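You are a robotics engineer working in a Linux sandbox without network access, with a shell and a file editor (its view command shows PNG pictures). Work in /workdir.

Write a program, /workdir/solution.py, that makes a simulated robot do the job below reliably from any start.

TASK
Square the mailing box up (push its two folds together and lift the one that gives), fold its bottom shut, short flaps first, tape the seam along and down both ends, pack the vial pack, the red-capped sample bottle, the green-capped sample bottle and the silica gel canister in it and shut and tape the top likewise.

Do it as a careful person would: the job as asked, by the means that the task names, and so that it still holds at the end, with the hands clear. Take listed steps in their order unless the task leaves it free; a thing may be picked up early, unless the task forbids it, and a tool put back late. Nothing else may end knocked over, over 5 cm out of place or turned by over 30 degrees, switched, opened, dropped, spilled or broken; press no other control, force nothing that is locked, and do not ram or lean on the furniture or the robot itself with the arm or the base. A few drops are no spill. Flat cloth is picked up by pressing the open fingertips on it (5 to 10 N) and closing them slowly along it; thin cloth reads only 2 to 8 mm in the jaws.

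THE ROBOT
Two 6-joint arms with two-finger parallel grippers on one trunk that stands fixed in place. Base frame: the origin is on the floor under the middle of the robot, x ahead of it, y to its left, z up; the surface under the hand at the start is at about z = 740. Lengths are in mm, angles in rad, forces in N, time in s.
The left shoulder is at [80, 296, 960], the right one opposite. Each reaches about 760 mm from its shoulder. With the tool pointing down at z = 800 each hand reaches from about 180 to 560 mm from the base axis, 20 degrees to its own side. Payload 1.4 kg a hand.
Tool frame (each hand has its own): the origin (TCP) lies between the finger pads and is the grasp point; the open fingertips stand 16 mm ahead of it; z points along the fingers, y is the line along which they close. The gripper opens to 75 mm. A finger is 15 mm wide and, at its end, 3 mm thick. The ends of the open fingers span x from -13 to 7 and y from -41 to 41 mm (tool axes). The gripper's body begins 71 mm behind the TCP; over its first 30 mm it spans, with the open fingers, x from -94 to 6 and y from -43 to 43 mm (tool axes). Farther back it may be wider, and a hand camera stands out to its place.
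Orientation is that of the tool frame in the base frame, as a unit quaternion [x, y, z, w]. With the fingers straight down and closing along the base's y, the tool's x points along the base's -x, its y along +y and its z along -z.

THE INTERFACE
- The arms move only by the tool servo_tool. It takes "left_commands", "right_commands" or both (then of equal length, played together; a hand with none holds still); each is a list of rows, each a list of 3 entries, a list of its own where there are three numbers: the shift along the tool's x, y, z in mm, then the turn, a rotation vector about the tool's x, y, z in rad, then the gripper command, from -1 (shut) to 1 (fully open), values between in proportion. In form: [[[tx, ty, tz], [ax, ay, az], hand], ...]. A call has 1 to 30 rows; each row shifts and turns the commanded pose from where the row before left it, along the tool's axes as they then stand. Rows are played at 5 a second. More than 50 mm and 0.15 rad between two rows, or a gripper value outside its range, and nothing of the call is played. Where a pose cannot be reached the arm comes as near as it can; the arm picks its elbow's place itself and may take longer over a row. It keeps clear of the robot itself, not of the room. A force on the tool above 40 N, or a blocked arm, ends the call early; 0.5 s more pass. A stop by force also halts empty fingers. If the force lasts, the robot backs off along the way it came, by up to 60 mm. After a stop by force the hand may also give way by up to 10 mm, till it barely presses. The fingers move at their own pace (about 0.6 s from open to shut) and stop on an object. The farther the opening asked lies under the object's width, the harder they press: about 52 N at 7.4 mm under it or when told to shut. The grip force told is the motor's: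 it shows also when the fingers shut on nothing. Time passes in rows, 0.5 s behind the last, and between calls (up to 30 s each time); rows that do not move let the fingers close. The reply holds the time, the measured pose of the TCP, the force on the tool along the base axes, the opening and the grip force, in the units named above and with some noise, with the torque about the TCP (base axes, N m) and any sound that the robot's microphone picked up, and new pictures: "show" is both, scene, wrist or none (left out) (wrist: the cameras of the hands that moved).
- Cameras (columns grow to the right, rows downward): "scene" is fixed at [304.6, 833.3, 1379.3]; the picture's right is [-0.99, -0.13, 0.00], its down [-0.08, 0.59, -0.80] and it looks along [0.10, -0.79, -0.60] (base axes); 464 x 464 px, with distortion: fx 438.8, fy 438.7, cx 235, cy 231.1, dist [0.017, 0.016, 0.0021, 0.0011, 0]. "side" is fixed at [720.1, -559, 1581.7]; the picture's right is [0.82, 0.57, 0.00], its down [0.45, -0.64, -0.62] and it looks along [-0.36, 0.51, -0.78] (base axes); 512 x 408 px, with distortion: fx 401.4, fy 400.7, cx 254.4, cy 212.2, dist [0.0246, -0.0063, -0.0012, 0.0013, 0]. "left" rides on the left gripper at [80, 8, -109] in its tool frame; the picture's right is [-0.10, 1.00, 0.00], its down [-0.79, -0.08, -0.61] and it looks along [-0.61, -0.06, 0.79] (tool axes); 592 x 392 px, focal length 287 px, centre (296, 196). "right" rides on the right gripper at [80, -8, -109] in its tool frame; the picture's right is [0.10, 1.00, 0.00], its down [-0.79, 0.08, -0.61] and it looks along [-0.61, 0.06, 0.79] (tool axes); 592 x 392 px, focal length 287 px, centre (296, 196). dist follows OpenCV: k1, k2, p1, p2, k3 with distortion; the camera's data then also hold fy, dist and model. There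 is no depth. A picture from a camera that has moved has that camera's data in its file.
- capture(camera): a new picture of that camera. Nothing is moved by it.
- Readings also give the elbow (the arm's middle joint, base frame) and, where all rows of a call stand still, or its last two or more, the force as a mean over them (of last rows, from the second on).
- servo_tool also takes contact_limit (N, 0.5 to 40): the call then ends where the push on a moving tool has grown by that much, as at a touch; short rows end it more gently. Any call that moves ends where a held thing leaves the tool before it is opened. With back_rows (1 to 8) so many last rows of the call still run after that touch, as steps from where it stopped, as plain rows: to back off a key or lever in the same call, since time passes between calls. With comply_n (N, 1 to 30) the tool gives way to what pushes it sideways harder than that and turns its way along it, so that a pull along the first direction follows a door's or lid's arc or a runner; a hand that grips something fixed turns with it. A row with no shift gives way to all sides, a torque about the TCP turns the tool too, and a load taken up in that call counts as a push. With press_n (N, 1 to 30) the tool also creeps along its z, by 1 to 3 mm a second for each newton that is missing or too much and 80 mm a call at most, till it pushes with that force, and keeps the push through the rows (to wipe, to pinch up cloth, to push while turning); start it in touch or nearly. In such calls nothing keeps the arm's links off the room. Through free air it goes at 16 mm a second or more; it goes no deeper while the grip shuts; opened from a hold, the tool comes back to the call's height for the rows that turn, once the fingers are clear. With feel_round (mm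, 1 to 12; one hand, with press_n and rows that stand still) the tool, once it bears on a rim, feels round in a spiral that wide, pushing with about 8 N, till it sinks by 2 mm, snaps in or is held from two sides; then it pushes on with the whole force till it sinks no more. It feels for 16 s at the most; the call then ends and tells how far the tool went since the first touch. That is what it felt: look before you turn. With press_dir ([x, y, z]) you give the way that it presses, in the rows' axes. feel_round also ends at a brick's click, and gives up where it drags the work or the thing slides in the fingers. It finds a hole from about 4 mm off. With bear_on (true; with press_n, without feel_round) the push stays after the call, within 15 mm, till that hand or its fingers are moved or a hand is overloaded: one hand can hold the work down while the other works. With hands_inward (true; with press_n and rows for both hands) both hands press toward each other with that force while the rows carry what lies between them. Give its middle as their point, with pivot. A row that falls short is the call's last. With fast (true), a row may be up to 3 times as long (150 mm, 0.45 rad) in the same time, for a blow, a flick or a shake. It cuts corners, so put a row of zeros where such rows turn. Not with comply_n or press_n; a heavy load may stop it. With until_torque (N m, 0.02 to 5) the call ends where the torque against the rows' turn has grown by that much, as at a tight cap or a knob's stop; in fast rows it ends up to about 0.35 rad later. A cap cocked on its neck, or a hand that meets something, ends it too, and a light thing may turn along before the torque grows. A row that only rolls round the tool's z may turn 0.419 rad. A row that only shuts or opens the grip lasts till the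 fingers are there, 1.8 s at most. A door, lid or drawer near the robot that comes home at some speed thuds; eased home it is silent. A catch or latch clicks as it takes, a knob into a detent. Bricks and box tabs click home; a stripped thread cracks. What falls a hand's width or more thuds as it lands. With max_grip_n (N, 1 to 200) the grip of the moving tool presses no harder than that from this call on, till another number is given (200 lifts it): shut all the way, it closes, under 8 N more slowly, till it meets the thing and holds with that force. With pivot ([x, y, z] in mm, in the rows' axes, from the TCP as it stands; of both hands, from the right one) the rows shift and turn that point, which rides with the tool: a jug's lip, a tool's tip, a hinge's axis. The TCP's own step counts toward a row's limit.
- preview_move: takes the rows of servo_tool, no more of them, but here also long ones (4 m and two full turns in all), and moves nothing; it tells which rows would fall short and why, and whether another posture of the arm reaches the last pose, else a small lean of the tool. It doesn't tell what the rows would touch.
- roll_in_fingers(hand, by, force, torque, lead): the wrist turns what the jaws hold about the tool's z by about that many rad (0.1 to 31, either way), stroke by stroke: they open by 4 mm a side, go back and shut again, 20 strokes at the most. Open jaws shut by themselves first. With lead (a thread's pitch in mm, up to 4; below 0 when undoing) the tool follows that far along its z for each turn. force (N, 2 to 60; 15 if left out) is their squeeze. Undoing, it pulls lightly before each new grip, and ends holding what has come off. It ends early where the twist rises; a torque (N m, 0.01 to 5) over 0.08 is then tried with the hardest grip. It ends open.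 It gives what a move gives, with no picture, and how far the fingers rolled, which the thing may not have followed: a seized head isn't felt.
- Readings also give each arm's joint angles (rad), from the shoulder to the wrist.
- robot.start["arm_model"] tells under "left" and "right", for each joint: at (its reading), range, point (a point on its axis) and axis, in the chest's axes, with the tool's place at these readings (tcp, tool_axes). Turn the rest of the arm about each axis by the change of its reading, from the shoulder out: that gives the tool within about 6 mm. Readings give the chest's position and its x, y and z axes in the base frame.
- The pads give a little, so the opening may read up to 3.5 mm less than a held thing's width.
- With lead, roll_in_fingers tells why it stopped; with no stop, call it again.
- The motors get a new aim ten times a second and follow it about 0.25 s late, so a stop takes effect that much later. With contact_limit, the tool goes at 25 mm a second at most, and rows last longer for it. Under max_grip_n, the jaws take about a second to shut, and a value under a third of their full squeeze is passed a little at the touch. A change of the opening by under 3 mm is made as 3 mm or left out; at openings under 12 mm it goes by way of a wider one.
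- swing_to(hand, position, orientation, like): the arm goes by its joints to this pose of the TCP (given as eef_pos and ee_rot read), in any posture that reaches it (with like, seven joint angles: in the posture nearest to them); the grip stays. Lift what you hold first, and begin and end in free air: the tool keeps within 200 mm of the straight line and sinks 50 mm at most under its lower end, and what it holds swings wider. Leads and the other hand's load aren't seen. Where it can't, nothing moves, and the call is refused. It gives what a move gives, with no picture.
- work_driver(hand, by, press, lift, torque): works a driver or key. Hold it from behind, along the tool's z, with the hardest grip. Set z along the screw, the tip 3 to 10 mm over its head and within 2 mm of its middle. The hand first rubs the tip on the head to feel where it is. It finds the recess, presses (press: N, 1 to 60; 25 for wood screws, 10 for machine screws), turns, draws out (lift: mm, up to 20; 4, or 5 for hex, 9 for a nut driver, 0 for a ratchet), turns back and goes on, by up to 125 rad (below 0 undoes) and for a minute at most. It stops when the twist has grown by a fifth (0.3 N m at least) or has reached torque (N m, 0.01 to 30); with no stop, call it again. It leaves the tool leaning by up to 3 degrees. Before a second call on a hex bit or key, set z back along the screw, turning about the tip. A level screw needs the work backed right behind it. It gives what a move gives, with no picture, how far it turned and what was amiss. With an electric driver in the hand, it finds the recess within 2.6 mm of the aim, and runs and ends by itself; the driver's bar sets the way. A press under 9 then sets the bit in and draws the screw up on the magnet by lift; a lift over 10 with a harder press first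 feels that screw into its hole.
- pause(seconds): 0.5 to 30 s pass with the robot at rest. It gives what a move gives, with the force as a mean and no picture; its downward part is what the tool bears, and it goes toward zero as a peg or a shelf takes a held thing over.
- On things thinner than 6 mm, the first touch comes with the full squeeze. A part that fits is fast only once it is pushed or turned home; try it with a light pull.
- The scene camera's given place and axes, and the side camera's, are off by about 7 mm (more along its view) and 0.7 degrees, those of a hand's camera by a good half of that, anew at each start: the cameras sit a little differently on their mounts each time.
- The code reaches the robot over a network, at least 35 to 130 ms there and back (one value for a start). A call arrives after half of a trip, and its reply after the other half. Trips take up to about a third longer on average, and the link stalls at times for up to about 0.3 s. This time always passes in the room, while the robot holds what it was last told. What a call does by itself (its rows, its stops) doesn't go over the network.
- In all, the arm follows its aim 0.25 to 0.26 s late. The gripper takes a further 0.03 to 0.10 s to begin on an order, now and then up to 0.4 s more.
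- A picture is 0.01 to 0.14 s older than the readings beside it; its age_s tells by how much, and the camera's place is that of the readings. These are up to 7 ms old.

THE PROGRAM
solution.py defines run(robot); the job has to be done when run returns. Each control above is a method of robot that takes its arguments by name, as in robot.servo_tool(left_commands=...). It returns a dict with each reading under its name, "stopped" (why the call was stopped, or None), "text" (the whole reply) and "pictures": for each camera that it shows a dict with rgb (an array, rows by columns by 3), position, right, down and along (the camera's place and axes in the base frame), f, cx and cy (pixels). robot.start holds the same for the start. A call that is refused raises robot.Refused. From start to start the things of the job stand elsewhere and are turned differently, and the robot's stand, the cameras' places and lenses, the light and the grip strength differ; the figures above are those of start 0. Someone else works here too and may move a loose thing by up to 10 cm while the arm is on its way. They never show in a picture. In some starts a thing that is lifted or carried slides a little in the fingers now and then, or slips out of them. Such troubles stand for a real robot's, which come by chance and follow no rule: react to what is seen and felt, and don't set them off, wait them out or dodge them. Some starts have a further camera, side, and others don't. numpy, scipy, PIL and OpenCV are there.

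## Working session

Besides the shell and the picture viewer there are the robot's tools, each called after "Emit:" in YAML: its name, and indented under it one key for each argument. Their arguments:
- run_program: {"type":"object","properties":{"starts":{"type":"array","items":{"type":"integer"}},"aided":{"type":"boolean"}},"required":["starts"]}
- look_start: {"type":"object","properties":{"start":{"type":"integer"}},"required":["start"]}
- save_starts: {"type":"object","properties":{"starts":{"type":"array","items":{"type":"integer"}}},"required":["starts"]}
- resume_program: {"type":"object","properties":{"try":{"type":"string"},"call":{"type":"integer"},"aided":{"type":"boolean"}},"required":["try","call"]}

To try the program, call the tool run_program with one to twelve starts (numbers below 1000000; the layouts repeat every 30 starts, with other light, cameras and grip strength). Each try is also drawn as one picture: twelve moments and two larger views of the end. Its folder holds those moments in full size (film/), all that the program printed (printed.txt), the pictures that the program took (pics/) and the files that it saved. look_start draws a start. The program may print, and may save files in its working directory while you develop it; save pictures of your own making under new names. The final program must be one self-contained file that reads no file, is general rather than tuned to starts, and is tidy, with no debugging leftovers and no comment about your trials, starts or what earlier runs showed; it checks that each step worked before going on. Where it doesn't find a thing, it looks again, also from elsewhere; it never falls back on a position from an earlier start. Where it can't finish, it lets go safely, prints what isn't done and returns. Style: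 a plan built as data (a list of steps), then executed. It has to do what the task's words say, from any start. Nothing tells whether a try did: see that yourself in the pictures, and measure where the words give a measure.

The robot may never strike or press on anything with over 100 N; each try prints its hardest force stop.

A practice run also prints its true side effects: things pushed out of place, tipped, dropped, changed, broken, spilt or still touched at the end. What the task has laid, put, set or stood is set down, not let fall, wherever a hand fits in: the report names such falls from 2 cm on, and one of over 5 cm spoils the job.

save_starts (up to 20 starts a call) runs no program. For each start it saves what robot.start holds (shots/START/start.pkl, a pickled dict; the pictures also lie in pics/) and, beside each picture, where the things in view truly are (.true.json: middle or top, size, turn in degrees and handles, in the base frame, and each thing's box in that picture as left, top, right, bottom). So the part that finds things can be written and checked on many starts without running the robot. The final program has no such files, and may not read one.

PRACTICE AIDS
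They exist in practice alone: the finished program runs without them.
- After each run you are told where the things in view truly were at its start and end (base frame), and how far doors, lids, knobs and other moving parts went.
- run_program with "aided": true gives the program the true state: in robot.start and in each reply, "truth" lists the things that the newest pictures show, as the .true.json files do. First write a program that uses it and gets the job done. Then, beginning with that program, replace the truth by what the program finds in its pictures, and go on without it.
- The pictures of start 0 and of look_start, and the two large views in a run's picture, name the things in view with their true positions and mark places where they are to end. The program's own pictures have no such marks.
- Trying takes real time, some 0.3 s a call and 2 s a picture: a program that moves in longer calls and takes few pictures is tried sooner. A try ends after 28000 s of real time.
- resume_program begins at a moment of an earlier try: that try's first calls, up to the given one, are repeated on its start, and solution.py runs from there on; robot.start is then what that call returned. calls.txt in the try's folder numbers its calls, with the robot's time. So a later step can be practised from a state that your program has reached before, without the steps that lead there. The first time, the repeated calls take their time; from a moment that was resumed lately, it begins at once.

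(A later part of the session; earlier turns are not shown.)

```bash
cd /workdir; cat src/j_tape.py src/k_pack.py src/z_plan.py
```

```text
# ---------------------------------------------------------------- the tape gun

HANDLE, ROLLER, GUN_MIDDLE = vec(-100, -24.5, 29), vec(106.5, -58, 31), vec(-15, -12.5, 24)
GUN_WEIGHT = 4.6
TAPING_GRASP = pose(HANDLE + 3 * X, axes(-Z, X))
ROLL_RIMS = ((55.0, 1), (39.5, -1))
HALFWAY = pose(vec(450, -450, 1080), turn(Z, 20) @ turn(Y, -60) @ DOWN)


def gun_pose(job):
    return job.rig.tool("right") @ job.gun_in_hand


def bearing_gun(job, gun, force=NONE):
    """The goal that has the gun in that pose, bears its weight and pushes with its roller."""
    roller, weight = carry(gun, ROLLER), GUN_WEIGHT * Z
    return Goal(gun @ inverse(job.gun_in_hand), None, force + weight, roller, cross(carry(gun, GUN_MIDDLE) - roller, weight) / 1000)


def gun_above(job, place, height):
    return bearing_gun(job, above(job, "right", place @ inverse(job.gun_in_hand), height).tool @ job.gun_in_hand)


def measure_gun(job, on_table=False):
    """Fits the rims of the roll of tape to the hand's own picture. On the table the gun lies level; in the air it may tilt."""
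    rig, view = job.rig, job.rig.view("right")
    gun, ways = gun_pose(job), np.array([heading(angle) for angle in range(110, 251, 2)])
    rims = np.vstack([ways * radius + GUN.height * Z for radius, _ in ROLL_RIMS])
    outward = np.vstack([ways * sign for _, sign in ROLL_RIMS])
    freedoms = np.eye(6)[[0, 1, 2 if on_table else 4]]
    if on_table:
        gun = gun @ pose(HANDLE) @ pose(NONE, turn(Y, np.degrees(gun[2, 0]))) @ pose(-HANDLE)

    def moved(twist):
        return gun @ pose(HANDLE) @ nudge(twist) @ pose(-HANDLE)

    for reach in (60, 40, 20, 10, 5, 4):
        pixels = view.project(carry(gun, rims))
        normals = view.project(carry(gun, rims + outward)) - pixels
        normals /= np.linalg.norm(normals, axis=1, keepdims=True)
        offsets = view.find_edges(pixels, normals, reach)
        found = np.isfinite(offsets) & (pixels[:, 1] > 5)
        if found.sum() < 25:
            raise Trouble("the gun does not sit in the hand as it should")
        rates = np.array([((view.project(carry(moved(f * 0.01), rims)) - pixels) * normals).sum(1) / 0.01 for f in freedoms]).T
        gun = moved(np.linalg.lstsq(rates[found], offsets[found], rcond=None)[0] @ freedoms)
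    job.gun_in_hand = inverse(rig.tool("right")) @ gun


def take_gun(job, grasp):
    rig = job.rig
    tool = take(job, "right", GUN, lambda place: place @ grasp, HARD)
    job.gun_in_hand = inverse(rig.tool("right")) @ shifted(rig.tool("right") @ inverse(grasp), (tool[2, 3] - rig.point("right")[2]) * Z)
    if grasp is TAPING_GRASP:
        measure_gun(job, on_table=True)
    rig.held = np.c_[carry(job.gun_in_hand, GUN_BALLS[:, :3]), GUN_BALLS[:, 3]]
    rig.move(pace=12, right=[gun_above(job, job.things[GUN.name], height) for height in (25, 100)])


def lay_gun(job, place):
    rig = job.rig
    rig.travel(pace=25, right=gun_above(job, place, 100))
    check_hold(job, "right", GUN)
    rig.move(pace=15, right=gun_above(job, place, 30))
    rig.settle(right=gun_above(job, place, 14))
    tool = place @ inverse(job.gun_in_hand)
    rig.move(pace=6, hold=1, right=[bearing_gun(job, place), Goal(tool)])
    release(job, "right", 38)
    job.things[GUN.name], job.gun_in_hand, rig.held = place, None, rig.held[:0]
    rig.move(pace=20, right=[above(job, "right", tool, 50), above(job, "right", tool, 150)])


def move_gun(job, target):
    """Carries the gun to the target and sees that it lies there."""
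    rig = job.rig
    grasps = [pose(HANDLE - 5 * X, turn(Y, -lean) @ DOWN) for lean in (0, 10, 20, 30, 40)]
    take_gun(job, max(grasps, key=lambda g: min(6, *[rig.slack("right", Goal(p @ g)) for p in (job.things[GUN.name], target)])))
    if job.gun_home is None:
        job.gun_home = job.things[GUN.name]
    lay_gun(job, target)
    rig.set_grip("right", OPEN)
    job.things[GUN.name] = find(job, GUN, [rig.view("right")], target[:3, 3])
    miss = gap_between(target, job.things[GUN.name])
    tell(f"gun miss {miss}")
    if norm(miss[:3]) > 25 or norm(miss[3:]) > 12:
        raise Trouble("the gun does not lie where it should")


def lay_gun_ready(job):
    """Lays the gun where the hand can take it the way round that taping needs."""
    move_gun(job, GUN_REST)


def put_gun_back(job):
    move_gun(job, job.gun_home)
    overlook(job, *HANDS)


# ---------------------------------------------------------------- taping
# Places are in the axes of the box's top. The tape runs up the far end (-x), along the seam and down the near end.

TAPE_DRAG, TAPE_CONTRAST = 1.5, 0.12
FAR_END = ((-62, -40, 2), (-62, -40, 4.5), (-46, -40, 4.5), (-30, -40, 4.5), (-14, -40, 4))
FAR_EDGE = tuple((place, -38, 3) for place in range(-2, 46, 4))
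FIRST_HALF = ((-108, -32, 5), (-95, -22, 7), (-78, -12, 8), (-60, -5, 9))
SECOND_HALF = ((-30, 0, 8), (0, 5, 8), (30, 10, 8), (58, 10, 8), (80, 15, 8))
NEAR_EDGE = ((97, 35, 7), (104, 55, 5.5), (110, 68, 3.5), *[(place, 72, 3) for place in range(120, 170, 5)])
NEAR_END = ((12, 74, 3), (16, 74, 5.5), (27, 74, 5.5), (38, 74, 5.5), (51, 62, 5.5), (64, 62, 5.5))


def roll_to(job, point, lean, force=NONE, pace=8):
    """Leads the gun's roller to a point on the line of the seam, and returns where on that line it got to."""
    frame, attitude = lid(job.box), axes(Y, -X * sin(lean) - Z * cos(lean))
    gun = frame @ pose(point + (job.lane + job.trim[0]) * Y, turn(job.trim[1:]) @ attitude) @ pose(-ROLLER)
    goal = bearing_gun(job, gun, frame[:3, :3] @ force)
    if pace:
        job.rig.move(pace=pace, swing=3.5 * pace / 8, hold=2, right=goal)
    else:
        job.rig.travel(pace=30, right=goal)
    reached = inverse(frame) @ gun_pose(job)
    roller, most = carry(reached, ROLLER), vec(25, 8, 8, 8)
    job.trim = np.clip(job.trim - 0.5 * np.r_[roller[1] - job.lane, rotvec(reached[:3, :3] @ attitude.T)], -most, most)
    gtell(job, (point[0], point[2], lean, force[0], force[2]), roller)
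    return roller * (X + Z)


def roll_along(job, at, normal, stages):
    """Rolls over one face, through stages (place, lean, push). Each push is counted from where the roller was found to bear."""
    ahead = cross(Y, normal)
    for place, lean, push in stages:
        at = roll_to(job, place * ahead + (at @ normal) * normal, lean, TAPE_DRAG * ahead - push * normal)
    return at


def round_edge(job, at, normal, stages):
    """Rolls on, through as many of the stages as it takes, until the roller sinks in beyond the face's edge."""
    for stage in stages:
        now = roll_along(job, at, normal, [stage])
        if (at - now) @ normal > 8:
            return now
    raise Trouble("the roller does not get round the edge")


def rips(job):
    """How often the tape has been heard to come off the roll since it last parted."""
    return " ".join(job.rig.heard).split("snap")[-1].count("rip")


def line_up(job):
    """Sights along the seam with the hand that holds the flaps, and moves the gun's lane so that the roller lies on it."""
    view, frame = job.rig.view("left"), lid(job.box)
    roller, across = carry(inverse(frame) @ gun_pose(job), ROLLER), np.arange(-50, 50.1, 0.5)

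    def profiles(image, places):
        return view.sample(image, view.project(carry(frame, places[:, None] + across[:, None] * Y)))

    places = np.linspace(vec(-70, 0, 2), vec(20, 0, 2), 19)
    red = profiles(view.colour[..., 0], places)
    darkness = (cv2.blur(red, (15, 1)) - red) * (np.abs(across) < 17)

    def evidence(line):
        offsets = line[0] + line[1] * places[:, 0]
        return sum(np.interp(offset, across, row) for offset, row in zip(offsets, darkness)) - (offsets ** 2).mean() - 2e4 * line[1] ** 2

    middle, slope = max(((m, s) for m in np.arange(-14, 14.1, 0.5) for s in np.arange(-0.06, 0.061, 0.005)), key=evidence)
    orange = profiles(view.tape(), np.linspace(vec(roller[0], 0, roller[2] - 8), vec(roller[0], 0, roller[2] + 22), 16)).mean(0)
    window = np.convolve(orange - 0.3, np.ones(96), "same")
    if window.max() < 15:
        raise Trouble("the roller is not in sight")
    job.lane = roller[1] - across[window > window.max() - 0.5].mean() + middle + slope * -LONG / 2
    tell(f"lane {job.lane:.1f} seam {middle} {slope:.3f} roller {across[window > window.max() - 0.5].mean():.1f} {window.max():.0f}")


def seam_hold(job, along, force, up=0.0, lean=28):
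    """The left hand's open fingers hold both long flaps down."""
    return on_box(job, vec(along, 0, 2 + up), axes(-X * sin(lean) - Z * cos(lean), X), vec(7, 0, 16), OPEN, -force * Z)


def edge_hold(job, force, up=0.0):
    """The left hand's shut fingers hold the box down beside the tape's lane."""
    way = heading(-50)
    return on_box(job, vec(95, -68, 2 + up), axes(-way * sin(45) - Z * cos(45), -way), vec(-7, 0, 16), SHUT, -force * Z)


def tape_contrast(views, frame, place, normal):
    """How much a place on the seam's line differs in colour from the card beside it; None where no view shows it."""
    points, contrasts = carry(frame, place + vec(-12, 12, -46, 46)[:, None] * Y), []
    for view in views:
        if view.sees(points).all() and unit(view.frame[:3, 3] - points[0]) @ frame[:3, :3] @ normal > 0.2:
            red, green, blue = view.sample(view.colour, view.project(points)).T + 3
            contrasts.append(norm(np.log([red / blue, red / green]) @ vec(1, 1, -1, -1)) / 2)
    return max(contrasts, default=None)


def check_tape(job):
    """Looks at the seam and the near end. On the far end, which no hand can face, the tape was heard to take."""
    overlook(job, "right")
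    job.rig.travel(left=gazing("left", vec(220, 220, 1130), carry(lid(job.box), vec(70, 0, -50))))
    views, frame = inspect(job, looseness(15, 8, 5, upper=(8, 0, 8, 0))), lid(job.box)
    if job.box.flaps[1, [FAR, NEAR]].min() < 58:
        raise Trouble("the flaps have sprung open")
    job.box = with_flaps(job.box, {FAR: 90, NEAR: 90})
    for name, normal, places in (("seam", Z, np.linspace(vec(-105, 0, 2), vec(105, 0, 2), 15)),
                                 ("near end", X, np.linspace(vec(123, 0, -14), vec(123, 0, -32), 3))):
        contrasts = [tape_contrast(views, frame, place, normal) for place in places]
        tell(f"{name} {[c and round(float(c), 2) for c in contrasts]}")
        if sum(contrast is not None and contrast < TAPE_CONTRAST for contrast in contrasts) > 1:
            raise Trouble(f"there is no tape on the {name}")


def tape_seam(job):
    rig = job.rig
    job.shapes += [with_flaps(job.box, {FAR: far, NEAR: near}) for far in (50, 90) for near in (50, 90)]
    if rig.slack("right", Goal(job.things[GUN.name] @ TAPING_GRASP)) < 3:
        lay_gun_ready(job)
    take_gun(job, TAPING_GRASP)
    rig.travel(pace=25, right=bearing_gun(job, HALFWAY @ job.gun_in_hand))
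    rig.travel(left=seam_hold(job, 145, 0, 85, 40))
    rig.move(left=seam_hold(job, 45, 0, 75, 40))
    for up, force in ((30, 3), (10, 6), (0, 12), (0, 16)):
        rig.move(pace=8, hold=1, left=seam_hold(job, 45, force, up))
    job.box, job.trim, job.lane = with_flaps(job.box, {FAR: 90, NEAR: 90}), np.zeros(4), 0.0
    tell("held")
    roll_to(job, vec(-185, 0, 30), -35, pace=0)
    measure_gun(job)
    if norm(gap_between(TAPING_GRASP, inverse(job.gun_in_hand))[3:]) > 15 + 4 * job.attempt:
        raise Trouble("the gun has turned in the fingers")
    roll_to(job, vec(-165, 0, 4), -40)
    line_up(job)
    for extra in (0, 1.5, 3):
        roll_to(job, vec(-162, 0, -62), -40, pace=16)
        roll_to(job, vec(-152, 0, -62), -40)
        rig.heard.clear()
        at = roll_along(job, vec(-136, 0, 0), -X, np.array(FAR_END) + vec(0, 0, extra))
        if rips(job) >= 2:
            break
        roll_to(job, vec(-160, 0, -14), -40)
    else:
        raise Trouble("the tape does not take on the far end")
    at = roll_along(job, round_edge(job, at, -X, FAR_EDGE), Z, FIRST_HALF)
    rig.move(pace=12, left=[seam_hold(job, 45, 0), seam_hold(job, 65, 0, 45)])
    rig.travel(left=edge_hold(job, 0, 45))
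    rig.move(pace=12, left=edge_hold(job, 0, 10))
    for force in (8, 16):
        rig.move(pace=10, hold=1, left=edge_hold(job, force))
    at = roll_along(job, at, Z, SECOND_HALF)
    at = roll_along(job, round_edge(job, at, Z, NEAR_EDGE), X, NEAR_END)
    rig.heard.clear()
    for lean in (50, 40, 34, 28, 20):
        at = roll_along(job, at, X, [(62, lean, 4)])
        if "".join(rig.heard).endswith("snap"):
            break
    roll_to(job, vec(170, 0, -60), 25)
    roll_to(job, vec(175, 0, 50), 15, pace=16)
    roll_to(job, vec(0, 0, 90), 0, pace=24)
    rig.move(pace=15, left=[edge_hold(job, 0), edge_hold(job, 0, 90)])
    rig.travel(pace=25, right=bearing_gun(job, HALFWAY @ job.gun_in_hand))
    overlook(job, "left")
    measure_gun(job)
    lay_gun(job, GUN_REST)
    check_tape(job)


# ---------------------------------------------------------------- packing

FLOOR = TABLE + 7
Berth = namedtuple("Berth", "along across roll pitch", defaults=(0, 0))
Berth.__doc__ = "A place of the tool in the box. Roll leans the fingers toward the far wall, pitch toward the other hand's end."
BERTHS = {VIALS.name: (Berth(0, -22, 14), Berth(0, -46, 14)),
          RED.name: (Berth(19, 18), Berth(20, -10)),
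          GREEN.name: (Berth(-12, 37), Berth(18, 35)),
          CANISTER.name: (Berth(-37, 16, 0, 15), Berth(-18, 13, 0, 8))}


def in_box(job, hand, berth, height):
    """The tool pointing down into the box and closing across it."""
    frame = lid(job.box)
    rotation = frame[:3, :3] @ turn(X, -berth.roll) @ axes(-Z, SIDE[hand] * X) @ turn(Y, -berth.pitch)
    return pose(level(carry(frame, vec(job.mirror * berth.along, berth.across, 0)), FLOOR + height), rotation)


def look_inside(job, hand, forms):
    """Looks into the box for a thing, from one place after another. Returns its form, and its place or None."""
    for across in (0, -30, 30):
        job.rig.travel(**{hand: above(job, hand, in_box(job, hand, Berth(0, across), 0), 215, OPEN)})
        form, place = best_form(forms, [job.rig.view(hand)], vacant(job, forms[0], job.box.middle, 130), FLOOR - 2)
        if place is not None and beyond_walls(job.box, place[:3, 3]) < 0:
            tell(f"inside {across} {form.height} {carry(inverse(lid(job.box)), place[:3, 3])[:2]}")
            return form, place
    return forms[0], None


def lower_in(job, hand, kind):
    """Brings the thing down where there is room, moves it over to its berth and stands it there."""
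    rig, height = job.rig, pick(job, hand, kind)
    entry, berth = (in_box(job, hand, b, height * cos(b.roll + b.pitch) + kind.width / 2 * sin(b.roll + b.pitch))
                    for b in BERTHS[kind.name])
    rig.move(**{hand: above(job, hand, rig.tool(hand), FLOOR + height + 213 - rig.point(hand)[2])})
    rig.travel(pace=30, **{hand: above(job, hand, entry, 215)})
    check_hold(job, hand, kind)
    rig.move(pace=15, **{hand: [above(job, hand, entry, up) for up in (170, 130, 95)]})
    rig.settle(**{hand: above(job, hand, entry, 75)})
    rig.move(pace=10, **{hand: [above(job, hand, entry, up) for up in (40, 12)]})
    rig.move(pace=6, **{hand: Goal(shifted(berth, 10 * Z))})
    rig.settle(**{hand: Goal(shifted(berth, 7 * Z))})
    rig.move_on(hand, shifted(berth, 7 * Z), shifted(berth, -2 * Z), 5)
    release(job, hand, 14)
    rig.move(pace=12, **{hand: Goal(shifted(berth, (106 - height) * Z))})
    rig.move(pace=15, **{hand: [above(job, hand, in_box(job, hand, Berth(0, 0), 0), up) for up in (140, 180, 215)]})


def pack(job, kind):
    """Stands the thing near the middle of the box, where the short flaps will pass it."""
    job.mirror = job.mirror or SIDE[nearest_hands(job.things[CANISTER.name])[0]]
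    if kind.name not in job.packed:
        if grasp_pose(job, nearest_hands(job.things[kind.name])[0], kind, job.things[kind.name])[1] < LEAST_ROOM:
            set_aside(job, kind)
        hand = nearest_hands(job.things[kind.name])[0]
        lower_in(job, hand, kind)
        place = look_inside(job, hand, [kind])[1]
        if place is None:
            job.astray[kind.name] = job.box.middle
            raise Trouble(f"the {kind.name} is not to be seen in the box")
        job.things[kind.name] = place
        job.packed.add(kind.name)
        overlook(job, hand)
    look(job, looseness(15, 6, 3, upper=[5] * 4))
    itell(job, kind)


# ---------------------------------------------------------------- the plan

Step = namedtuple("Step", "name act arguments tries", defaults=((), 4))


def shutting(end):
    return [Step(f"{end}: fold the short flaps", fold_short_flaps),
            Step(f"{end}: fold the far long flap", fold_long_flap, (FAR, *CREASING_PLACE)),
            Step(f"{end}: fold the near long flap", fold_long_flap, (NEAR, *TAPING_PLACES[end])),
            Step(f"{end}: tape the seam", tape_seam, tries=5)]


PLAN = [
    Step("find the box and the things", survey),
    *[Step(f"make room: {kind.name}", make_room, (kind,), 7) for kind in ITEMS],
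    Step("slide the flat box into reach", place_flat_box),
    Step("lay the tape gun ready", lay_gun_ready),
    Step("square the box up", square_up),
    Step("stand it bottom up", stand_up, (BOTTOM_PLACE,)),
    *shutting("bottom"),
    Step("tip it onto its side", tip_over),
    Step("stand it on its bottom", stand_up, (PACKING_PLACE,)),
    *[Step(f"pack the {kind.name}", pack, (kind,), 7) for kind in ITEMS],
    *shutting("top"),
    Step("put the tape gun back", put_gun_back),
]


def let_go(job):
    """Takes the hands clear, the right one first as the left may be steadying the box, and puts back what they still hold."""
    rig = job.rig
    rig.pause(1)
    for hand in HANDS[::-1]:
        if hand in job.loads and rig.width(hand) < 8:
            job.astray[job.loads.pop(hand)[0].name] = rig.point(hand)
        tool = rig.tool(hand)
        with suppress(Trouble):
            if hand not in job.loads:
                rig.move(hold=2, **{hand: Goal(tool, opening(rig.width(hand) + 20))})
                tool = tool @ pose(-45 * Z)
            rise = max(0, 1040 - tool[2, 3])
            rig.move(pace=15, **{hand: [above(job, hand, tool, part * rise) for part in (0, 0.33, 0.67, 1)]})
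    for hand, (kind, tool) in list(job.loads.items()):
        job.astray[kind.name] = tool[:3, 3]
        if kind is GUN:
            rig.travel(pace=25, right=bearing_gun(job, HALFWAY @ job.gun_in_hand))
            lay_gun(job, job.things[GUN.name])
        else:
            rig.travel(pace=30, **{hand: above(job, hand, tool, 220)})
            set_down(job, hand, kind, tool)
    rig.held = rig.held[:0]
    overlook(job, *HANDS)


def perform(job, step):
    """Tries a step till it has worked. Before each new try the hands let go and the box is looked for afresh."""
    job.shapes = [job.box] if job.box else []
    for job.attempt in range(step.tries):
        try:
            if job.attempt:
                let_go(job)
                if job.box:
                    look(job, looseness(30, 12, 8, upper=vec(12, 0, 12, 0) * upright(job.box)))
                for kind in (*ITEMS, GUN):
                    if kind.name in job.astray:
                        retrieve(job, kind)
            step.act(job, *step.arguments)
            return True
        except Trouble as trouble:
            print(f"{step.name}: {trouble}")
    return False


def execute(job, steps):
    for number, step in enumerate(steps):
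        if not perform(job, step):
            with suppress(Trouble):
                let_go(job)
            print("Not done:", "; ".join(step.name for step in steps[number:]))
            return
    print("The box is packed, shut and taped.")


def run(robot):
    execute(Job(robot), PLAN)
```

```bash
cd /workdir; cat src/dev.py; cat bd; cat tmp/dv.py; cat tmp/ends.py; cat lg; ls runs | tail -30
```

```text
# ================= DEV =================
import pickle, base64, time, traceback
np.set_printoptions(precision=1,suppress=True,linewidth=220)
LOG=[]; SNAP=[]; TR={}; VIEWS=[]; BASE=0; RESUME=None; ONLY=None; UPTO=None; FITS=[]
def _pack(o):
    if isinstance(o,Spy): return {'__spy':1}
    if isinstance(o,tuple) and hasattr(o,'_fields'): return {'__nt':type(o).__name__,'v':[_pack(x) for x in o]}
    if isinstance(o,set): return set(o)
    if isinstance(o,Kind): return {'__k':o.name}
    if isinstance(o,dict) and 'rgb' in o: return dict(o,rgb=None,__shape=o['rgb'].shape)
    if isinstance(o,dict): return {k:_pack(v) for k,v in o.items() if k not in(('pictures','truth','arm_model') if 'text' in o else ())}
    if isinstance(o,(list,tuple)): return type(o)(_pack(x) for x in o)
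    if hasattr(o,'__dict__') and type(o).__name__ in globals(): return {'__c':type(o).__name__,'v':_pack(o.__dict__)}
    return o
def _unpack(o,spy):
    if isinstance(o,dict):
        if '__spy' in o: return spy
        if '__k' in o: return [k for k in (*ITEMS,GUN) if k.name==o['__k']][0]
        if '__shape' in o: return dict(o,rgb=np.zeros(o['__shape'],np.uint8))
        if '__nt' in o: return globals()[o['__nt']](*[_unpack(x,spy) for x in o['v']])
        if '__c' in o:
            x=object.__new__(globals()[o['__c']]); x.__dict__.update(_unpack(o['v'],spy)); return x
        return {k:_unpack(v,spy) for k,v in o.items()}
    if isinstance(o,(list,tuple)): return type(o)(_unpack(x,spy) for x in o)
    return o
class Spy:
    def __init__(s,r): s._r=r; s.start=r.start; s.Refused=r.Refused; s._take('start',r.start)
    def _take(s,n,r):
        LOG.append((n,{k:v for k,v in r.items() if k not in('pictures','arm_model')},JOB and dict(JOB.rig.aim)))
        for t in r.get('truth') or []: TR[t['name'].replace('mailing box ','')]=dict(t,at=len(LOG))
        if r.get('stopped'): print('  !stop',BASE+len(LOG)-1,r['stopped'][:150])
    def __getattr__(s,n):
        def f(**k):
            try: r=getattr(s._r,n)(**k)
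            except s.Refused: LOG.append((n,{},None)); raise
            s._take(n,r); return r
        return f
JOB=None
_view=Rig.view
def _v(self,name):
    v=_view(self,name); v.no=BASE+len(LOG)-1; VIEWS.append((v.no,name,v.reading,self.reply.get(name+'_width'),v.balls,self.eyes.errors.copy())); return v
Rig.view=_v
_fit=Eyes.fit
def _f(self,views,box,loose,*a,**k):
    r=_fit(self,views,box,loose,*a,**k); FITS.append(([getattr(v,'no',0) for v in views],_pack(box),loose,_pack(r.box),r.share,r.counts)); return r
Eyes.fit=_f
def sh(n): return ''.join(w[0] for w in n.split())
def truebox():
    """true frame origin and long axis from the newest truth"""
    m=TR.get('mailing box'); k=max((TR[n] for n in('back wall','left wall','right wall') if n in TR),key=lambda t:t['at'],default=None)
    if not m or not k: return None
    fl=max((TR[n] for n in('front bottom flap','front top flap','back bottom flap','back top flap') if n in TR),key=lambda t:t['at'])
    z=-vec(*k['axis']) if 0 else vec(*k['axis']); x=heading(m['yaw']) if abs(fl['axis'][2])<.05 else vec(*fl['axis']); return vec(*m['centre']),x,z
def T(tag='',cams=None):
    if JOB is None: return
    for c in (JOB.rig.fixed if cams is None else cams): JOB.rig.view(c)
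    tell(tag)
def tell(tag=''):
    b=JOB.box; o=''; t=truebox() if TR else None
    if b is not None:
        o=f"box {b.frame[:3,3].round()} az{azimuth(b.frame[:3,0]):.0f} sh{b.shear:.0f} fl{b.flaps[1].round()}"
        if t:
            w=b.corners()[:4].mean(1)[[0,2]]; e=min((t[0]-x for x in w),key=norm); o+=f" err{e.round()} {wrap(azimuth(t[1])-azimuth(b.frame[:3,0]),180):.1f}"
    print(f"[{BASE+len(LOG)-1} t{JOB.rig.reply['time_s']:.0f}] {tag}",o,' '.join(f"{sh(n)}={t['now']:.0f}" for n,t in TR.items() if 'now' in t and abs(t['now'])>3 and n not in('right wall','back wall')))
def truelid():
    t=truebox(); b=JOB.box
    if not t: return lid(b)
    x=level(t[1]); x=unit(x)*np.sign(x@b.frame[:3,0]); n=cross(Z,x); c=t[0]-86.75*n*np.sign((t[0]-b.middle)@n)
    ws=[vec(*TR[k]['centre']) for k in('left wall','right wall') if k in TR and TR[k]['at']==TR['mailing box']['at']]
    if ws: c=c+x*np.mean([(w-c)@x-121.75*np.sign((w-c)@x) for w in ws])
    return pose(c+50.5*Z,axes(Z,x))
def gtrue(job):
    from scipy.optimize import least_squares
    t=TR['blue tape gun']; c=vec(*t['centre']); v=vec(*t['handles'][0])-c; G0=gun_pose(job)[:3,:3]
    def res(w):
        G=turn(w)@G0; hz=np.hypot(*G[:2,0])
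        return np.r_[(G@vec(-94,-16.8,0)-v)/.5,(np.degrees(np.arccos(G[2,2]))-t['tilt'])/.4,wrap(azimuth(G[:,0])-t['yaw'])*hz/.4,w/3]
    G=turn(least_squares(res,np.zeros(3)+.01).x)@G0; return pose(c+G@vec(35,7.5,-29),G)
GT=[0]
def gtell(job,cmd,roller):
    h=''.join(l[7] for e in LOG[GT[0]:] for l in e[1].get('text','').split('\n') if l.startswith('heard')); GT[0]=len(LOG); o=''
    if 'blue tape gun' in TR:
        g=inverse(truelid())@gtrue(job); o=f"{carry(g,ROLLER).round()} l{np.degrees(np.arctan2(-g[0,0],-g[2,0])):.0f} sk{g[0,2]*57:.0f} ti{g[2,2]*57:.0f}"
    if VERB: print(' ',*[f'{c:.0f}' for c in cmd],roller.round(),o,h)
VERB=True
def itell(job,kind):
    if TR: f=inverse(truelid()); print('   ',[(k.name[0],carry(f,vec(*TR[k.name]['centre'])).round(),TR[k.name].get('tilt')) for k in ITEMS[:ITEMS.index(kind)+1] if k.name in TR])
def run(robot):
    global JOB
    spy=Spy(robot); first=0; t0=time.time()
    if RESUME: name,st,tr=pickle.loads(base64.b64decode(RESUME)); JOB=_unpack(st,spy); TR.update({k:dict(v,at=0) for k,v in tr.items()}); first=[s.name for s in PLAN].index(name) if name else 0; JOB.rig.eyes.arms=JOB.rig.arms; JOB.rig.__dict__.setdefault('hues',{n:Hue() for n in JOB.rig.pictures}); JOB.__dict__.update({k:v for k,v in dict(loads={},shapes=[],astray={},mirror=0,packed=set()).items() if k not in JOB.__dict__})
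    else: JOB=Job(spy)
    steps=PLAN[first:]
    if UPTO: steps=steps[:[UPTO in s.name for s in steps].index(True)+1]
    def wrapstep(s):
        def act(job,*a):
            SNAP.append((BASE+len(LOG)-1,s.name,_pack(job),dict(TR)))
            r=s.act(job,*a); tell(s.name[:22]); return r
        return s._replace(act=act)
    try:
        if ONLY: globals()[ONLY](JOB)
        else: execute(JOB,[wrapstep(s) for s in steps])
        SNAP.append((BASE+len(LOG)-1,PLAN[first+len(steps)].name if first+len(steps)<len(PLAN) and not ONLY else None,_pack(JOB),dict(TR)))
    except Exception: print(traceback.format_exc()[-900:])
    finally: pickle.dump(dict(log=LOG,snap=SNAP,views=VIEWS,fits=FITS,base=BASE),open('log.pkl','wb')); print('real',round(time.time()-t0),'s',len(VIEWS),'pics')
_out=[]
import builtins
def print(*a,**k):
    l=' '.join(map(str,a)); open('dev.txt','a').write(l+'\n')
    if not l.startswith((' ','[')) or l.startswith('  !'): builtins.print(l[:260])
#!/usr/bin/env python3
"""bd [final] [run=N[:start] from=namepart|end[#k]] [as=step] [upto=namepart] [x=file only=fn]"""
import sys,glob,pickle,base64,py_compile
A=dict(a.split('=',1) if '=' in a else (a,1) for a in sys.argv[1:])
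s=''.join(open(f).read() for f in sorted(glob.glob('/workdir/src/?_*.py')))
if 'final' in A:
    import re
    s=re.sub(r'(?m)^ +[gi]?tell\(.*\n','',s).rstrip()+'\n'
else:
    s+=open('/workdir/src/dev.py').read()
    if 'x' in A: s+=open(A['x']).read()
    if 'only' in A: s+=f"\nONLY={A['only']!r}\n"
    if 'upto' in A: s+=f"\nUPTO={A['upto']!r}\n"
    if 'run' in A:
        r,*st=A['run'].split(':'); d=glob.glob(f"/workdir/runs/{int(r):03d}_"+(f"start{st[0]}" if st else "*"))[0]; L=pickle.load(open(d+'/log.pkl','rb')); f,*k=A['from'].split('#')
        n,name,st,tr=L['snap'][-1] if f=='end' else [x for x in L['snap'] if x[1] and f in x[1]][int(k[0]) if k else 0]
        name=A.get('as',name)
        print('resume',d.split('/')[-1],n,name,'|',open(d+'/calls.txt').read().split('\n')[n-1][:80])
        s+=f"\nRESUME={base64.b64encode(pickle.dumps((name,st,tr)))!r}\nBASE={n}\n"
open('/workdir/solution.py','w').write(s); py_compile.compile('/workdir/solution.py',doraise=True)
import pickle,json,glob,sys,time,os
for f in sorted(glob.glob('/workdir/src/?_*.py'))+['/workdir/src/dev.py']: exec(compile(open(f).read(),f,'exec'))
arms={h:Arm(h) for h in HANDS}
def rd(st,h): return pose(st[h+'_eef_pos'],Rotation.from_quat(st[h+'_ee_rot']).as_matrix())
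def mkview(st,n,pic):
    balls=np.vstack([arms[h].balls(rd(st,h),st[h+'_width']) for h in HANDS if h!=n])
    v=View(n,pic,rd(st,n) if n in HANDS else None,balls,Hue())
    if n in HANDS: v.hide_gripper(st[n+'_width'])
    return v
def shot(s):
    st=pickle.load(open(f'/workdir/shots/{s}/start.pkl','rb')); T={}
    for f in glob.glob(f'/workdir/shots/{s}/pics/*.true.json'):
        for t in json.load(open(f))['things']: T[t['name'].replace('mailing box ','')]=t
    return st,T,[mkview(st,n,p) for n,p in st['pictures'].items()]
def rundir(r):
    r,*s=str(r).split(':'); return glob.glob(f'/workdir/runs/{int(r):03d}_'+(f'start{s[0]}' if s else '*'))[0]
class Run:
    def __init__(s,r):
        s.d=rundir(r); s.__dict__.update(pickle.load(open(s.d+'/log.pkl','rb'))); s.V={v[0]:v for v in s.views}
        fs=sorted(f for f in glob.glob(s.d+'/pics/*.png') if '/000_' not in f); fs=fs[len(fs)-len(s.views):]; s.files=dict(zip(s.V,fs))
    def view(s,no,cal=True):
        _,name,reading,w,balls,err=s.V[no]; f=s.files[no]; assert name in f,(f,name); c=json.load(open(f[:-4]+'.json')); c['rgb']=cv2.imread(f)[...,::-1].copy()
        v=View(name,c,reading,balls,s.__dict__.setdefault('hues',{}).setdefault(name,Hue())); v.no=no
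        if name in HANDS: v.hide_gripper(w)
        if cal: E=Eyes({h:Arm(h) for h in HANDS}); E.errors=err; v.frame=E.camera(v)
        return v
    def truth(s,upto=10**9):
        T={}
        for e in s.log[:upto-s.base+1]:
            for t in e[1].get('truth') or []: T[t['name'].replace('mailing box ','')]=t
        return T
    def job(s,k=-1):
        j=_unpack(s.snap[k][2],None); j.rig.eyes.arms=j.rig.arms; return j
def draw(v,box,k=2):
    im=cv2.resize(v.rgb,None,fx=k,fy=k,interpolation=cv2.INTER_CUBIC)
    c=box.corners() if isinstance(box,Box) else box; m,n,e=v.rim(c)
    if len(m):
        px=v.project(m@c.reshape(-1,3)); o=v.find_edges(px,n,3)
        for p,x in zip(px,o): cv2.circle(im,tuple(((p+.5)*k-.5).round().astype(int)),max(1,k//2+1),(0,255,0) if abs(x)<1 else (255,255,0) if abs(x)<3 else (255,0,0),-1)
    return im
def mont(ims,cols,sc=1,out='/workdir/tmp/m.png'):
    h=max(i.shape[0] for i in ims); w=max(i.shape[1] for i in ims); W=np.zeros((h*((len(ims)+cols-1)//cols),w*cols,3),np.uint8)
    for k,i in enumerate(ims): W[k//cols*h:k//cols*h+i.shape[0],k%cols*w:k%cols*w+i.shape[1]]=i
    cv2.imwrite(out,cv2.resize(W,None,fx=sc,fy=sc,interpolation=cv2.INTER_AREA)[...,::-1])
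def trueflat(T):
    m=T.get('mailing box')
    if m: return flat_box(vec(*m['centre'])+85*heading(m['yaw']),m['yaw'])
    k=T.get('back wall') or T['left wall']; a=azimuth(vec(*k['axis']))+90; return flat_box(vec(*k['centre'])+(-85 if 'back wall' in T else 120)*heading(a),a)
def clearance(a,b): return (np.linalg.norm(a[:,None,:3]-b[None,:,:3],axis=2)-a[:,None,3]-b[None,:,3]).min()
def ortho(v,c,yaw,z,W=120,H=120,s=2):
    a,b=np.meshgrid(np.arange(W*s)/s-W/2,H/2-np.arange(H*s)/s); P=level(c,z)+a[...,None]*heading(yaw)+b[...,None]*heading(yaw+90)
    return v.sample(v.rgb,v.project(P)).copy()
def gridon(im,s=2,step=20):
    H,W=im.shape[:2]
    for x in range(-400,401,step):
        for y in range(-400,401,step): cv2.circle(im,(int(W/2+x*s),int(H/2+y*s)),2 if x==y==0 else 1,(0,255,0),-1)
    return im
print=builtins.print
exec(open('/workdir/tmp/dv.py').read())
def face(v,frame,s):
    a,b=np.meshgrid(np.linspace(-85,85,102),np.linspace(0,-101,61)); P=carry(frame,np.stack([np.full_like(a,s*123),a*s,b],-1))
    n=frame[:3,0]*s; c=P.mean((0,1)); q=unit(v.frame[:3,3]-c)@n*v.sees(P[::10,::10].reshape(-1,3)).mean()**3
    im=v.sample(v.rgb,v.project(P)).astype(float); return q,np.clip(im*170/max(np.percentile(im[...,0],70),20),0,255).astype(np.uint8)
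def top(v,frame):
    a,b=np.meshgrid(np.linspace(-125,125,102),np.linspace(85,-85,61)); P=carry(frame,np.stack([a,b,2+0*a],-1)); c=P.mean((0,1))
    return unit(v.frame[:3,3]-c)[2]*v.sees(P[::10,::10].reshape(-1,3)).mean()**3,v.sample(v.rgb,v.project(P))
ims=[]
for r in sys.argv[1:]:
    R=Run(r); names=[s[1] for s in R.snap]; row=[]
    for after,until in (('tip it onto its side','stand it on its bottom'),('put the tape gun back',None)):
        if after not in names: row+=[np.zeros((61,102,3),np.uint8)]*3; continue
        k=names.index(after); j=R.job(k); n0=R.snap[k][0]; fr=lid(j.box)
        ns=[n for n in R.V if n0-8<=n<=(n0 if until else 10**9)]; vs=[R.view(n) for n in ns]
        if not until:
            v=R.view([n for n in R.V if R.V[n][1]=='scene'][0],False); v.frame=j.rig.eyes.camera(v); v.rgb=cv2.imread(sorted(glob.glob(R.d+'/film/*.png'))[-1])[...,::-1].copy(); v.balls=v.balls[:1]*0+vec(0,0,0,1)
            if v.rgb.shape[:2]==v.free.shape: vs.append(v)
        c=[max((face(v,fr,s) for v in vs),key=lambda x:x[0]) for s in (-1,1)]; t=max((top(v,fr) for v in vs),key=lambda x:x[0])
        row+=[c[0][1]*(c[0][0]>.08),t[1],c[1][1]*(c[1][0]>.08)]
    # the bottom's tape seen after the box has been turned over
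    if 'top: fold the short flaps' in names:
        a=names.index('pack the vial pack'); b=names.index('top: fold the short flaps'); fr=lid(R.job(b).box); vs=[R.view(n) for n in R.V if R.snap[a][0]-3<=n<=R.snap[b][0]]
        row+=[max((face(v,fr,s) for v in vs),key=lambda x:x[0])[1] for s in (-1,1)]
    im=np.hstack([np.pad(x,((2,2),(2,2),(0,0))) for x in row]).astype(np.uint8).copy(); cv2.putText(im,r,(3,12),0,.4,(0,255,0)); ims.append(im)
mont(ims,1,1.3)
#!/usr/bin/env python3
# lg run[:start] from to [names]
exec(open('/workdir/tmp/dv.py').read())
R=Run(sys.argv[1]); a,b=int(sys.argv[2]),int(sys.argv[3]); T=R.truth(a); j=R.job(0 if R.base else 1); hs=sys.argv[4] if len(sys.argv)>4 else 'lr'; extra=sys.argv[5].split(',') if len(sys.argv)>5 else []
for i in range(a,min(b+1,R.base+len(R.log))):
    n,r,aim=R.log[i-R.base]
    for t in r.get('truth') or []: T[t['name'].replace('mailing box ','')]=t
    if 'left_eef_pos' not in r: continue
    o=f"{i} {n[:4]}"
    for h in HANDS:
        if h[0] in hs: o+=f" {h[0].upper()}{carry(j.rig.arms[h].true_pose(rd(r,h)),TIP).round()} F{vec(*r[h+'_contact_force']).round()} w{r[h+'_width']:.0f}"
    m=T.get('mailing box',{}); o+=f" {m.get('centre')} {m.get('yaw')} t{m.get('tilt')} "+' '.join(f"{sh(k)}={t['now']:.0f}" for k,t in T.items() if 'now' in t and abs(t['now'])>3 and k not in('right wall','left wall'))
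    for e in extra: o+=' '+str([(t['centre'],t.get('yaw'),t.get('tilt')) for k,t in T.items() if e in k])
    print(o.replace('. ',' ').replace('.]',']').replace('.0,',',').replace('  ',' '),(r.get('stopped') or '')[:60],*[l[7:] for l in r['text'].split('\n') if l.startswith('heard')])
080_start71
080_start72
081_start17
081_start59
082_start59
083_start59
084_start103
084_start105
084_start106
084_start107
084_start108
084_start109
084_start110
084_start112
084_start113
084_start114
084_start116
084_start97
085_start120
085_start122
085_start123
085_start125
085_start129
085_start130
085_start134
085_start137
085_start141
085_start145
085_start146
085_start149
```

```bash
cd /workdir; python3 tmp/ends.py 85:120 85:122 85:123 85:130 85:134 85:137 85:141 85:145 85:146 85:149; ls runs/085_start125 runs/085_start125/film; tail -40 runs/085_start125/dev.txt | cut -c1-200
```

```text
runs/085_start125:
calls.txt
dev.txt
film
film.png
log.pkl
pics
printed.txt
solution.py

runs/085_start125/film:
00_0s.png
01_19s.png
02_65s.png
03_88s.png
04_110s.png
05_141s.png
06_202s.png
07_255s.png
08_317s.png
09_394s.png
10_549s.png
11_634s.png
[29 t35] find the box and the t box [415.  -1. 828.] az-90 sh2 fl[0. 0. 0. 0.] err[-5.  6.  0.] 0.5 
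[32 t52] look 75 1.00 [-0.9 -0.3  1. ] box [415.  -1. 828.] az-90 sh2 fl[0. 0. 0. 0.] err[-5.  6.  0.] 0.5 
[34 t54] look 36 0.99 [ 0.  -1.9 -0.9] box [415.  -1. 828.] az-90 sh2 fl[0. 0. 0. 0.] err[-5.  6.  0.] 0.5 
[46 t74] make room: vial pack box [415.  -1. 828.] az-90 sh2 fl[0. 0. 0. 0.] err[-5.  6.  0.] 0.5 
[49 t79] look 75 0.90 [-1.3  1.3  0. ] box [415.  -1. 828.] az-90 sh2 fl[0. 0. 0. 0.] err[-5.  6.  0.] 0.5 
[51 t81] look 36 0.89 [0.3 0.3 0. ] box [415.  -1. 828.] az-90 sh2 fl[0. 0. 0. 0.] err[-5.  6.  0.] 0.5 
[63 t101] make room: red-capped  box [415.  -1. 828.] az-90 sh2 fl[0. 0. 0. 0.] err[-5.  6.  0.] 0.5 
[66 t107] look 75 0.87 [ 4. -4.  0.] box [415.  -1. 828.] az-90 sh2 fl[0. 0. 0. 0.] err[-5.  6.  0.] 0.5 
[68 t108] look 36 0.83 [-2. -1.  0.] box [415.  -1. 828.] az-90 sh2 fl[0. 0. 0. 0.] err[-5.  6.  0.] 0.5 
[80 t130] make room: green-cappe box [415.  -1. 828.] az-90 sh2 fl[0. 0. 0. 0.] err[-5.  6.  0.] 0.5 
[83 t136] look 75 1.00 [ 5.  -2.5  0. ] box [415.  -1. 828.] az-90 sh2 fl[0. 0. 0. 0.] err[-5.  6.  0.] 0.5 
[86 t139] look 36 0.97 [ 2.  -0.3  0. ] box [415.  -1. 828.] az-90 sh2 fl[0. 0. 0. 0.] err[-5.  6.  0.] 0.5 
[99 t162] make room: silica gel  box [415.  -1. 828.] az-90 sh2 fl[0. 0. 0. 0.] err[-5.  6.  0.] 0.5 
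[101 t166] slide the flat box int box [413.   1. 828.] az-90 sh2 fl[0. 0. 0. 0.] err[-3.  4.  0.] 0.3 
[104 t170] look 130 0.82 [-0.7 -0.3  0.7] box [413.   1. 828.] az-90 sh2 fl[0. 0. 0. 0.] err[-3.  4.  0.] 0.3 
[118 t195] gun miss [ 4.5 -7.9  0.   0.   0.  -2.7] box [413.   1. 828.] az-90 sh2 fl[0. 0. 0. 0.] err[-3.  4.  0.] 0.3 
[118 t195] lay the tape gun ready box [413.   1. 828.] az-90 sh2 fl[0. 0. 0. 0.] err[-3.  4.  0.] 0.3 
[122 t205] stop [  2.7 223.6  -0.1] [  -0.6 -145.3    9.7] box [413.   1. 828.] az-90 sh2 fl[0. 0. 0. 0.] err[-4. 24.  0.] 0.3 
[127 t214] span -29 box [413.   1. 828.] az-90 sh2 fl[0. 0. 0. 0.] err[-3. 24.  0.] 1.3 lw=42
[133 t233] over box [413.   1. 828.] az-90 sh2 fl[0. 0. 0. 0.] err[-4. 20.  0.] 0.3 lw=135
[137 t241] square the box up box [412.  16. 828.] az-90 sh91 fl[0. 0. 0. 0.] err[-3.  5.  0.] 0.0 lw=91
[150 t269] stand it bottom up box [420.  -9. 876.] az109 sh88 fl[3. 1. 2. 3.] err[-9.  3. -0.] 1.2 lw=88
[162 t317] n9 {'left': 106, 'right': 106} box [420.  -9. 876.] az109 sh88 fl[3. 1. 2. 3.] err[-8.  1. -0.] 1.2 lbf=104 rbf=106 lw=89
[164 t331] reached {'left': 160, 'right': 156} box [420.  -9. 876.] az109 sh88 fl[3. 1. 2. 3.] err[-9.  1. -0.] 1.2 lbf=156 rbf=152 lw=89
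[168 t339] bottom: fold the short box [419. -12. 876.] az110 sh88 fl[ 0. 92.  2. 92.] err[-8.  7. -0.] -0.1 lbf=95 rbf=92 lw=89
[178 t370] rolled box [ 433. -148.  876.] az114 sh87 fl[ 1. 92. -1. 92.] err[-5.  3. -0.] 0.6 bbf=81 lbf=95 rbf=92 lw=90
[183 t382] bottom: fold the far l box [ 429. -145.  876.] az114 sh89 fl[46. 92. -1. 92.] err[-4.  7. -0.] -0.2 bbf=48 lbf=95 rbf=92 lw=89
[193 t412] rolled box [ 431. -106.  876.] az129 sh87 fl[48. 92. -2. 92.] err[-4.  5. -0.] 1.1 bbf=47 fbf=81 lbf=95 rbf=92 lw=88
[198 t421] bottom: fold the near  box [ 430. -106.  876.] az129 sh87 fl[46. 92. 46. 92.] err[-4.  6. -0.] 0.1 bbf=47 fbf=48 lbf=95 rbf=92 lw=88
[201 t427] look 130 0.56 [-4.9  3.5  2.2] box [ 430. -106.  876.] az129 sh87 fl[46. 92. 46. 92.] err[-4.  6. -0.] 0.1 bbf=47 fbf=48 lbf=95 rbf=92 lw=88
[214 t454] held box [ 430. -106.  876.] az129 sh87 fl[90. 92. 90. 92.] err[-4.  6. -0.] 0.1 bbf=90 fbf=90 lbf=95 rbf=92 lw=88
  !stop 215 stopped in row 5 (right hand): the held thing left the tool; the commanded pose is now the measured one
bottom: tape the seam: a move was cut short (stopped in row 5 (right hand): the held thing left the tool; the commanded pose is now the measured one)
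bottom: tape the seam: the tape gun is not in sight
bottom: tape the seam: the tape gun is not in sight
bottom: tape the seam: the tape gun is not in sight
bottom: tape the seam: the tape gun is not in sight
Not done: bottom: tape the seam; tip it onto its side; stand it on its bottom; pack the vial pack; pack the red-capped sample bottle; pack the green-capped sample bottle; pack the silica gel canister;
real 938 s 90 pics
```

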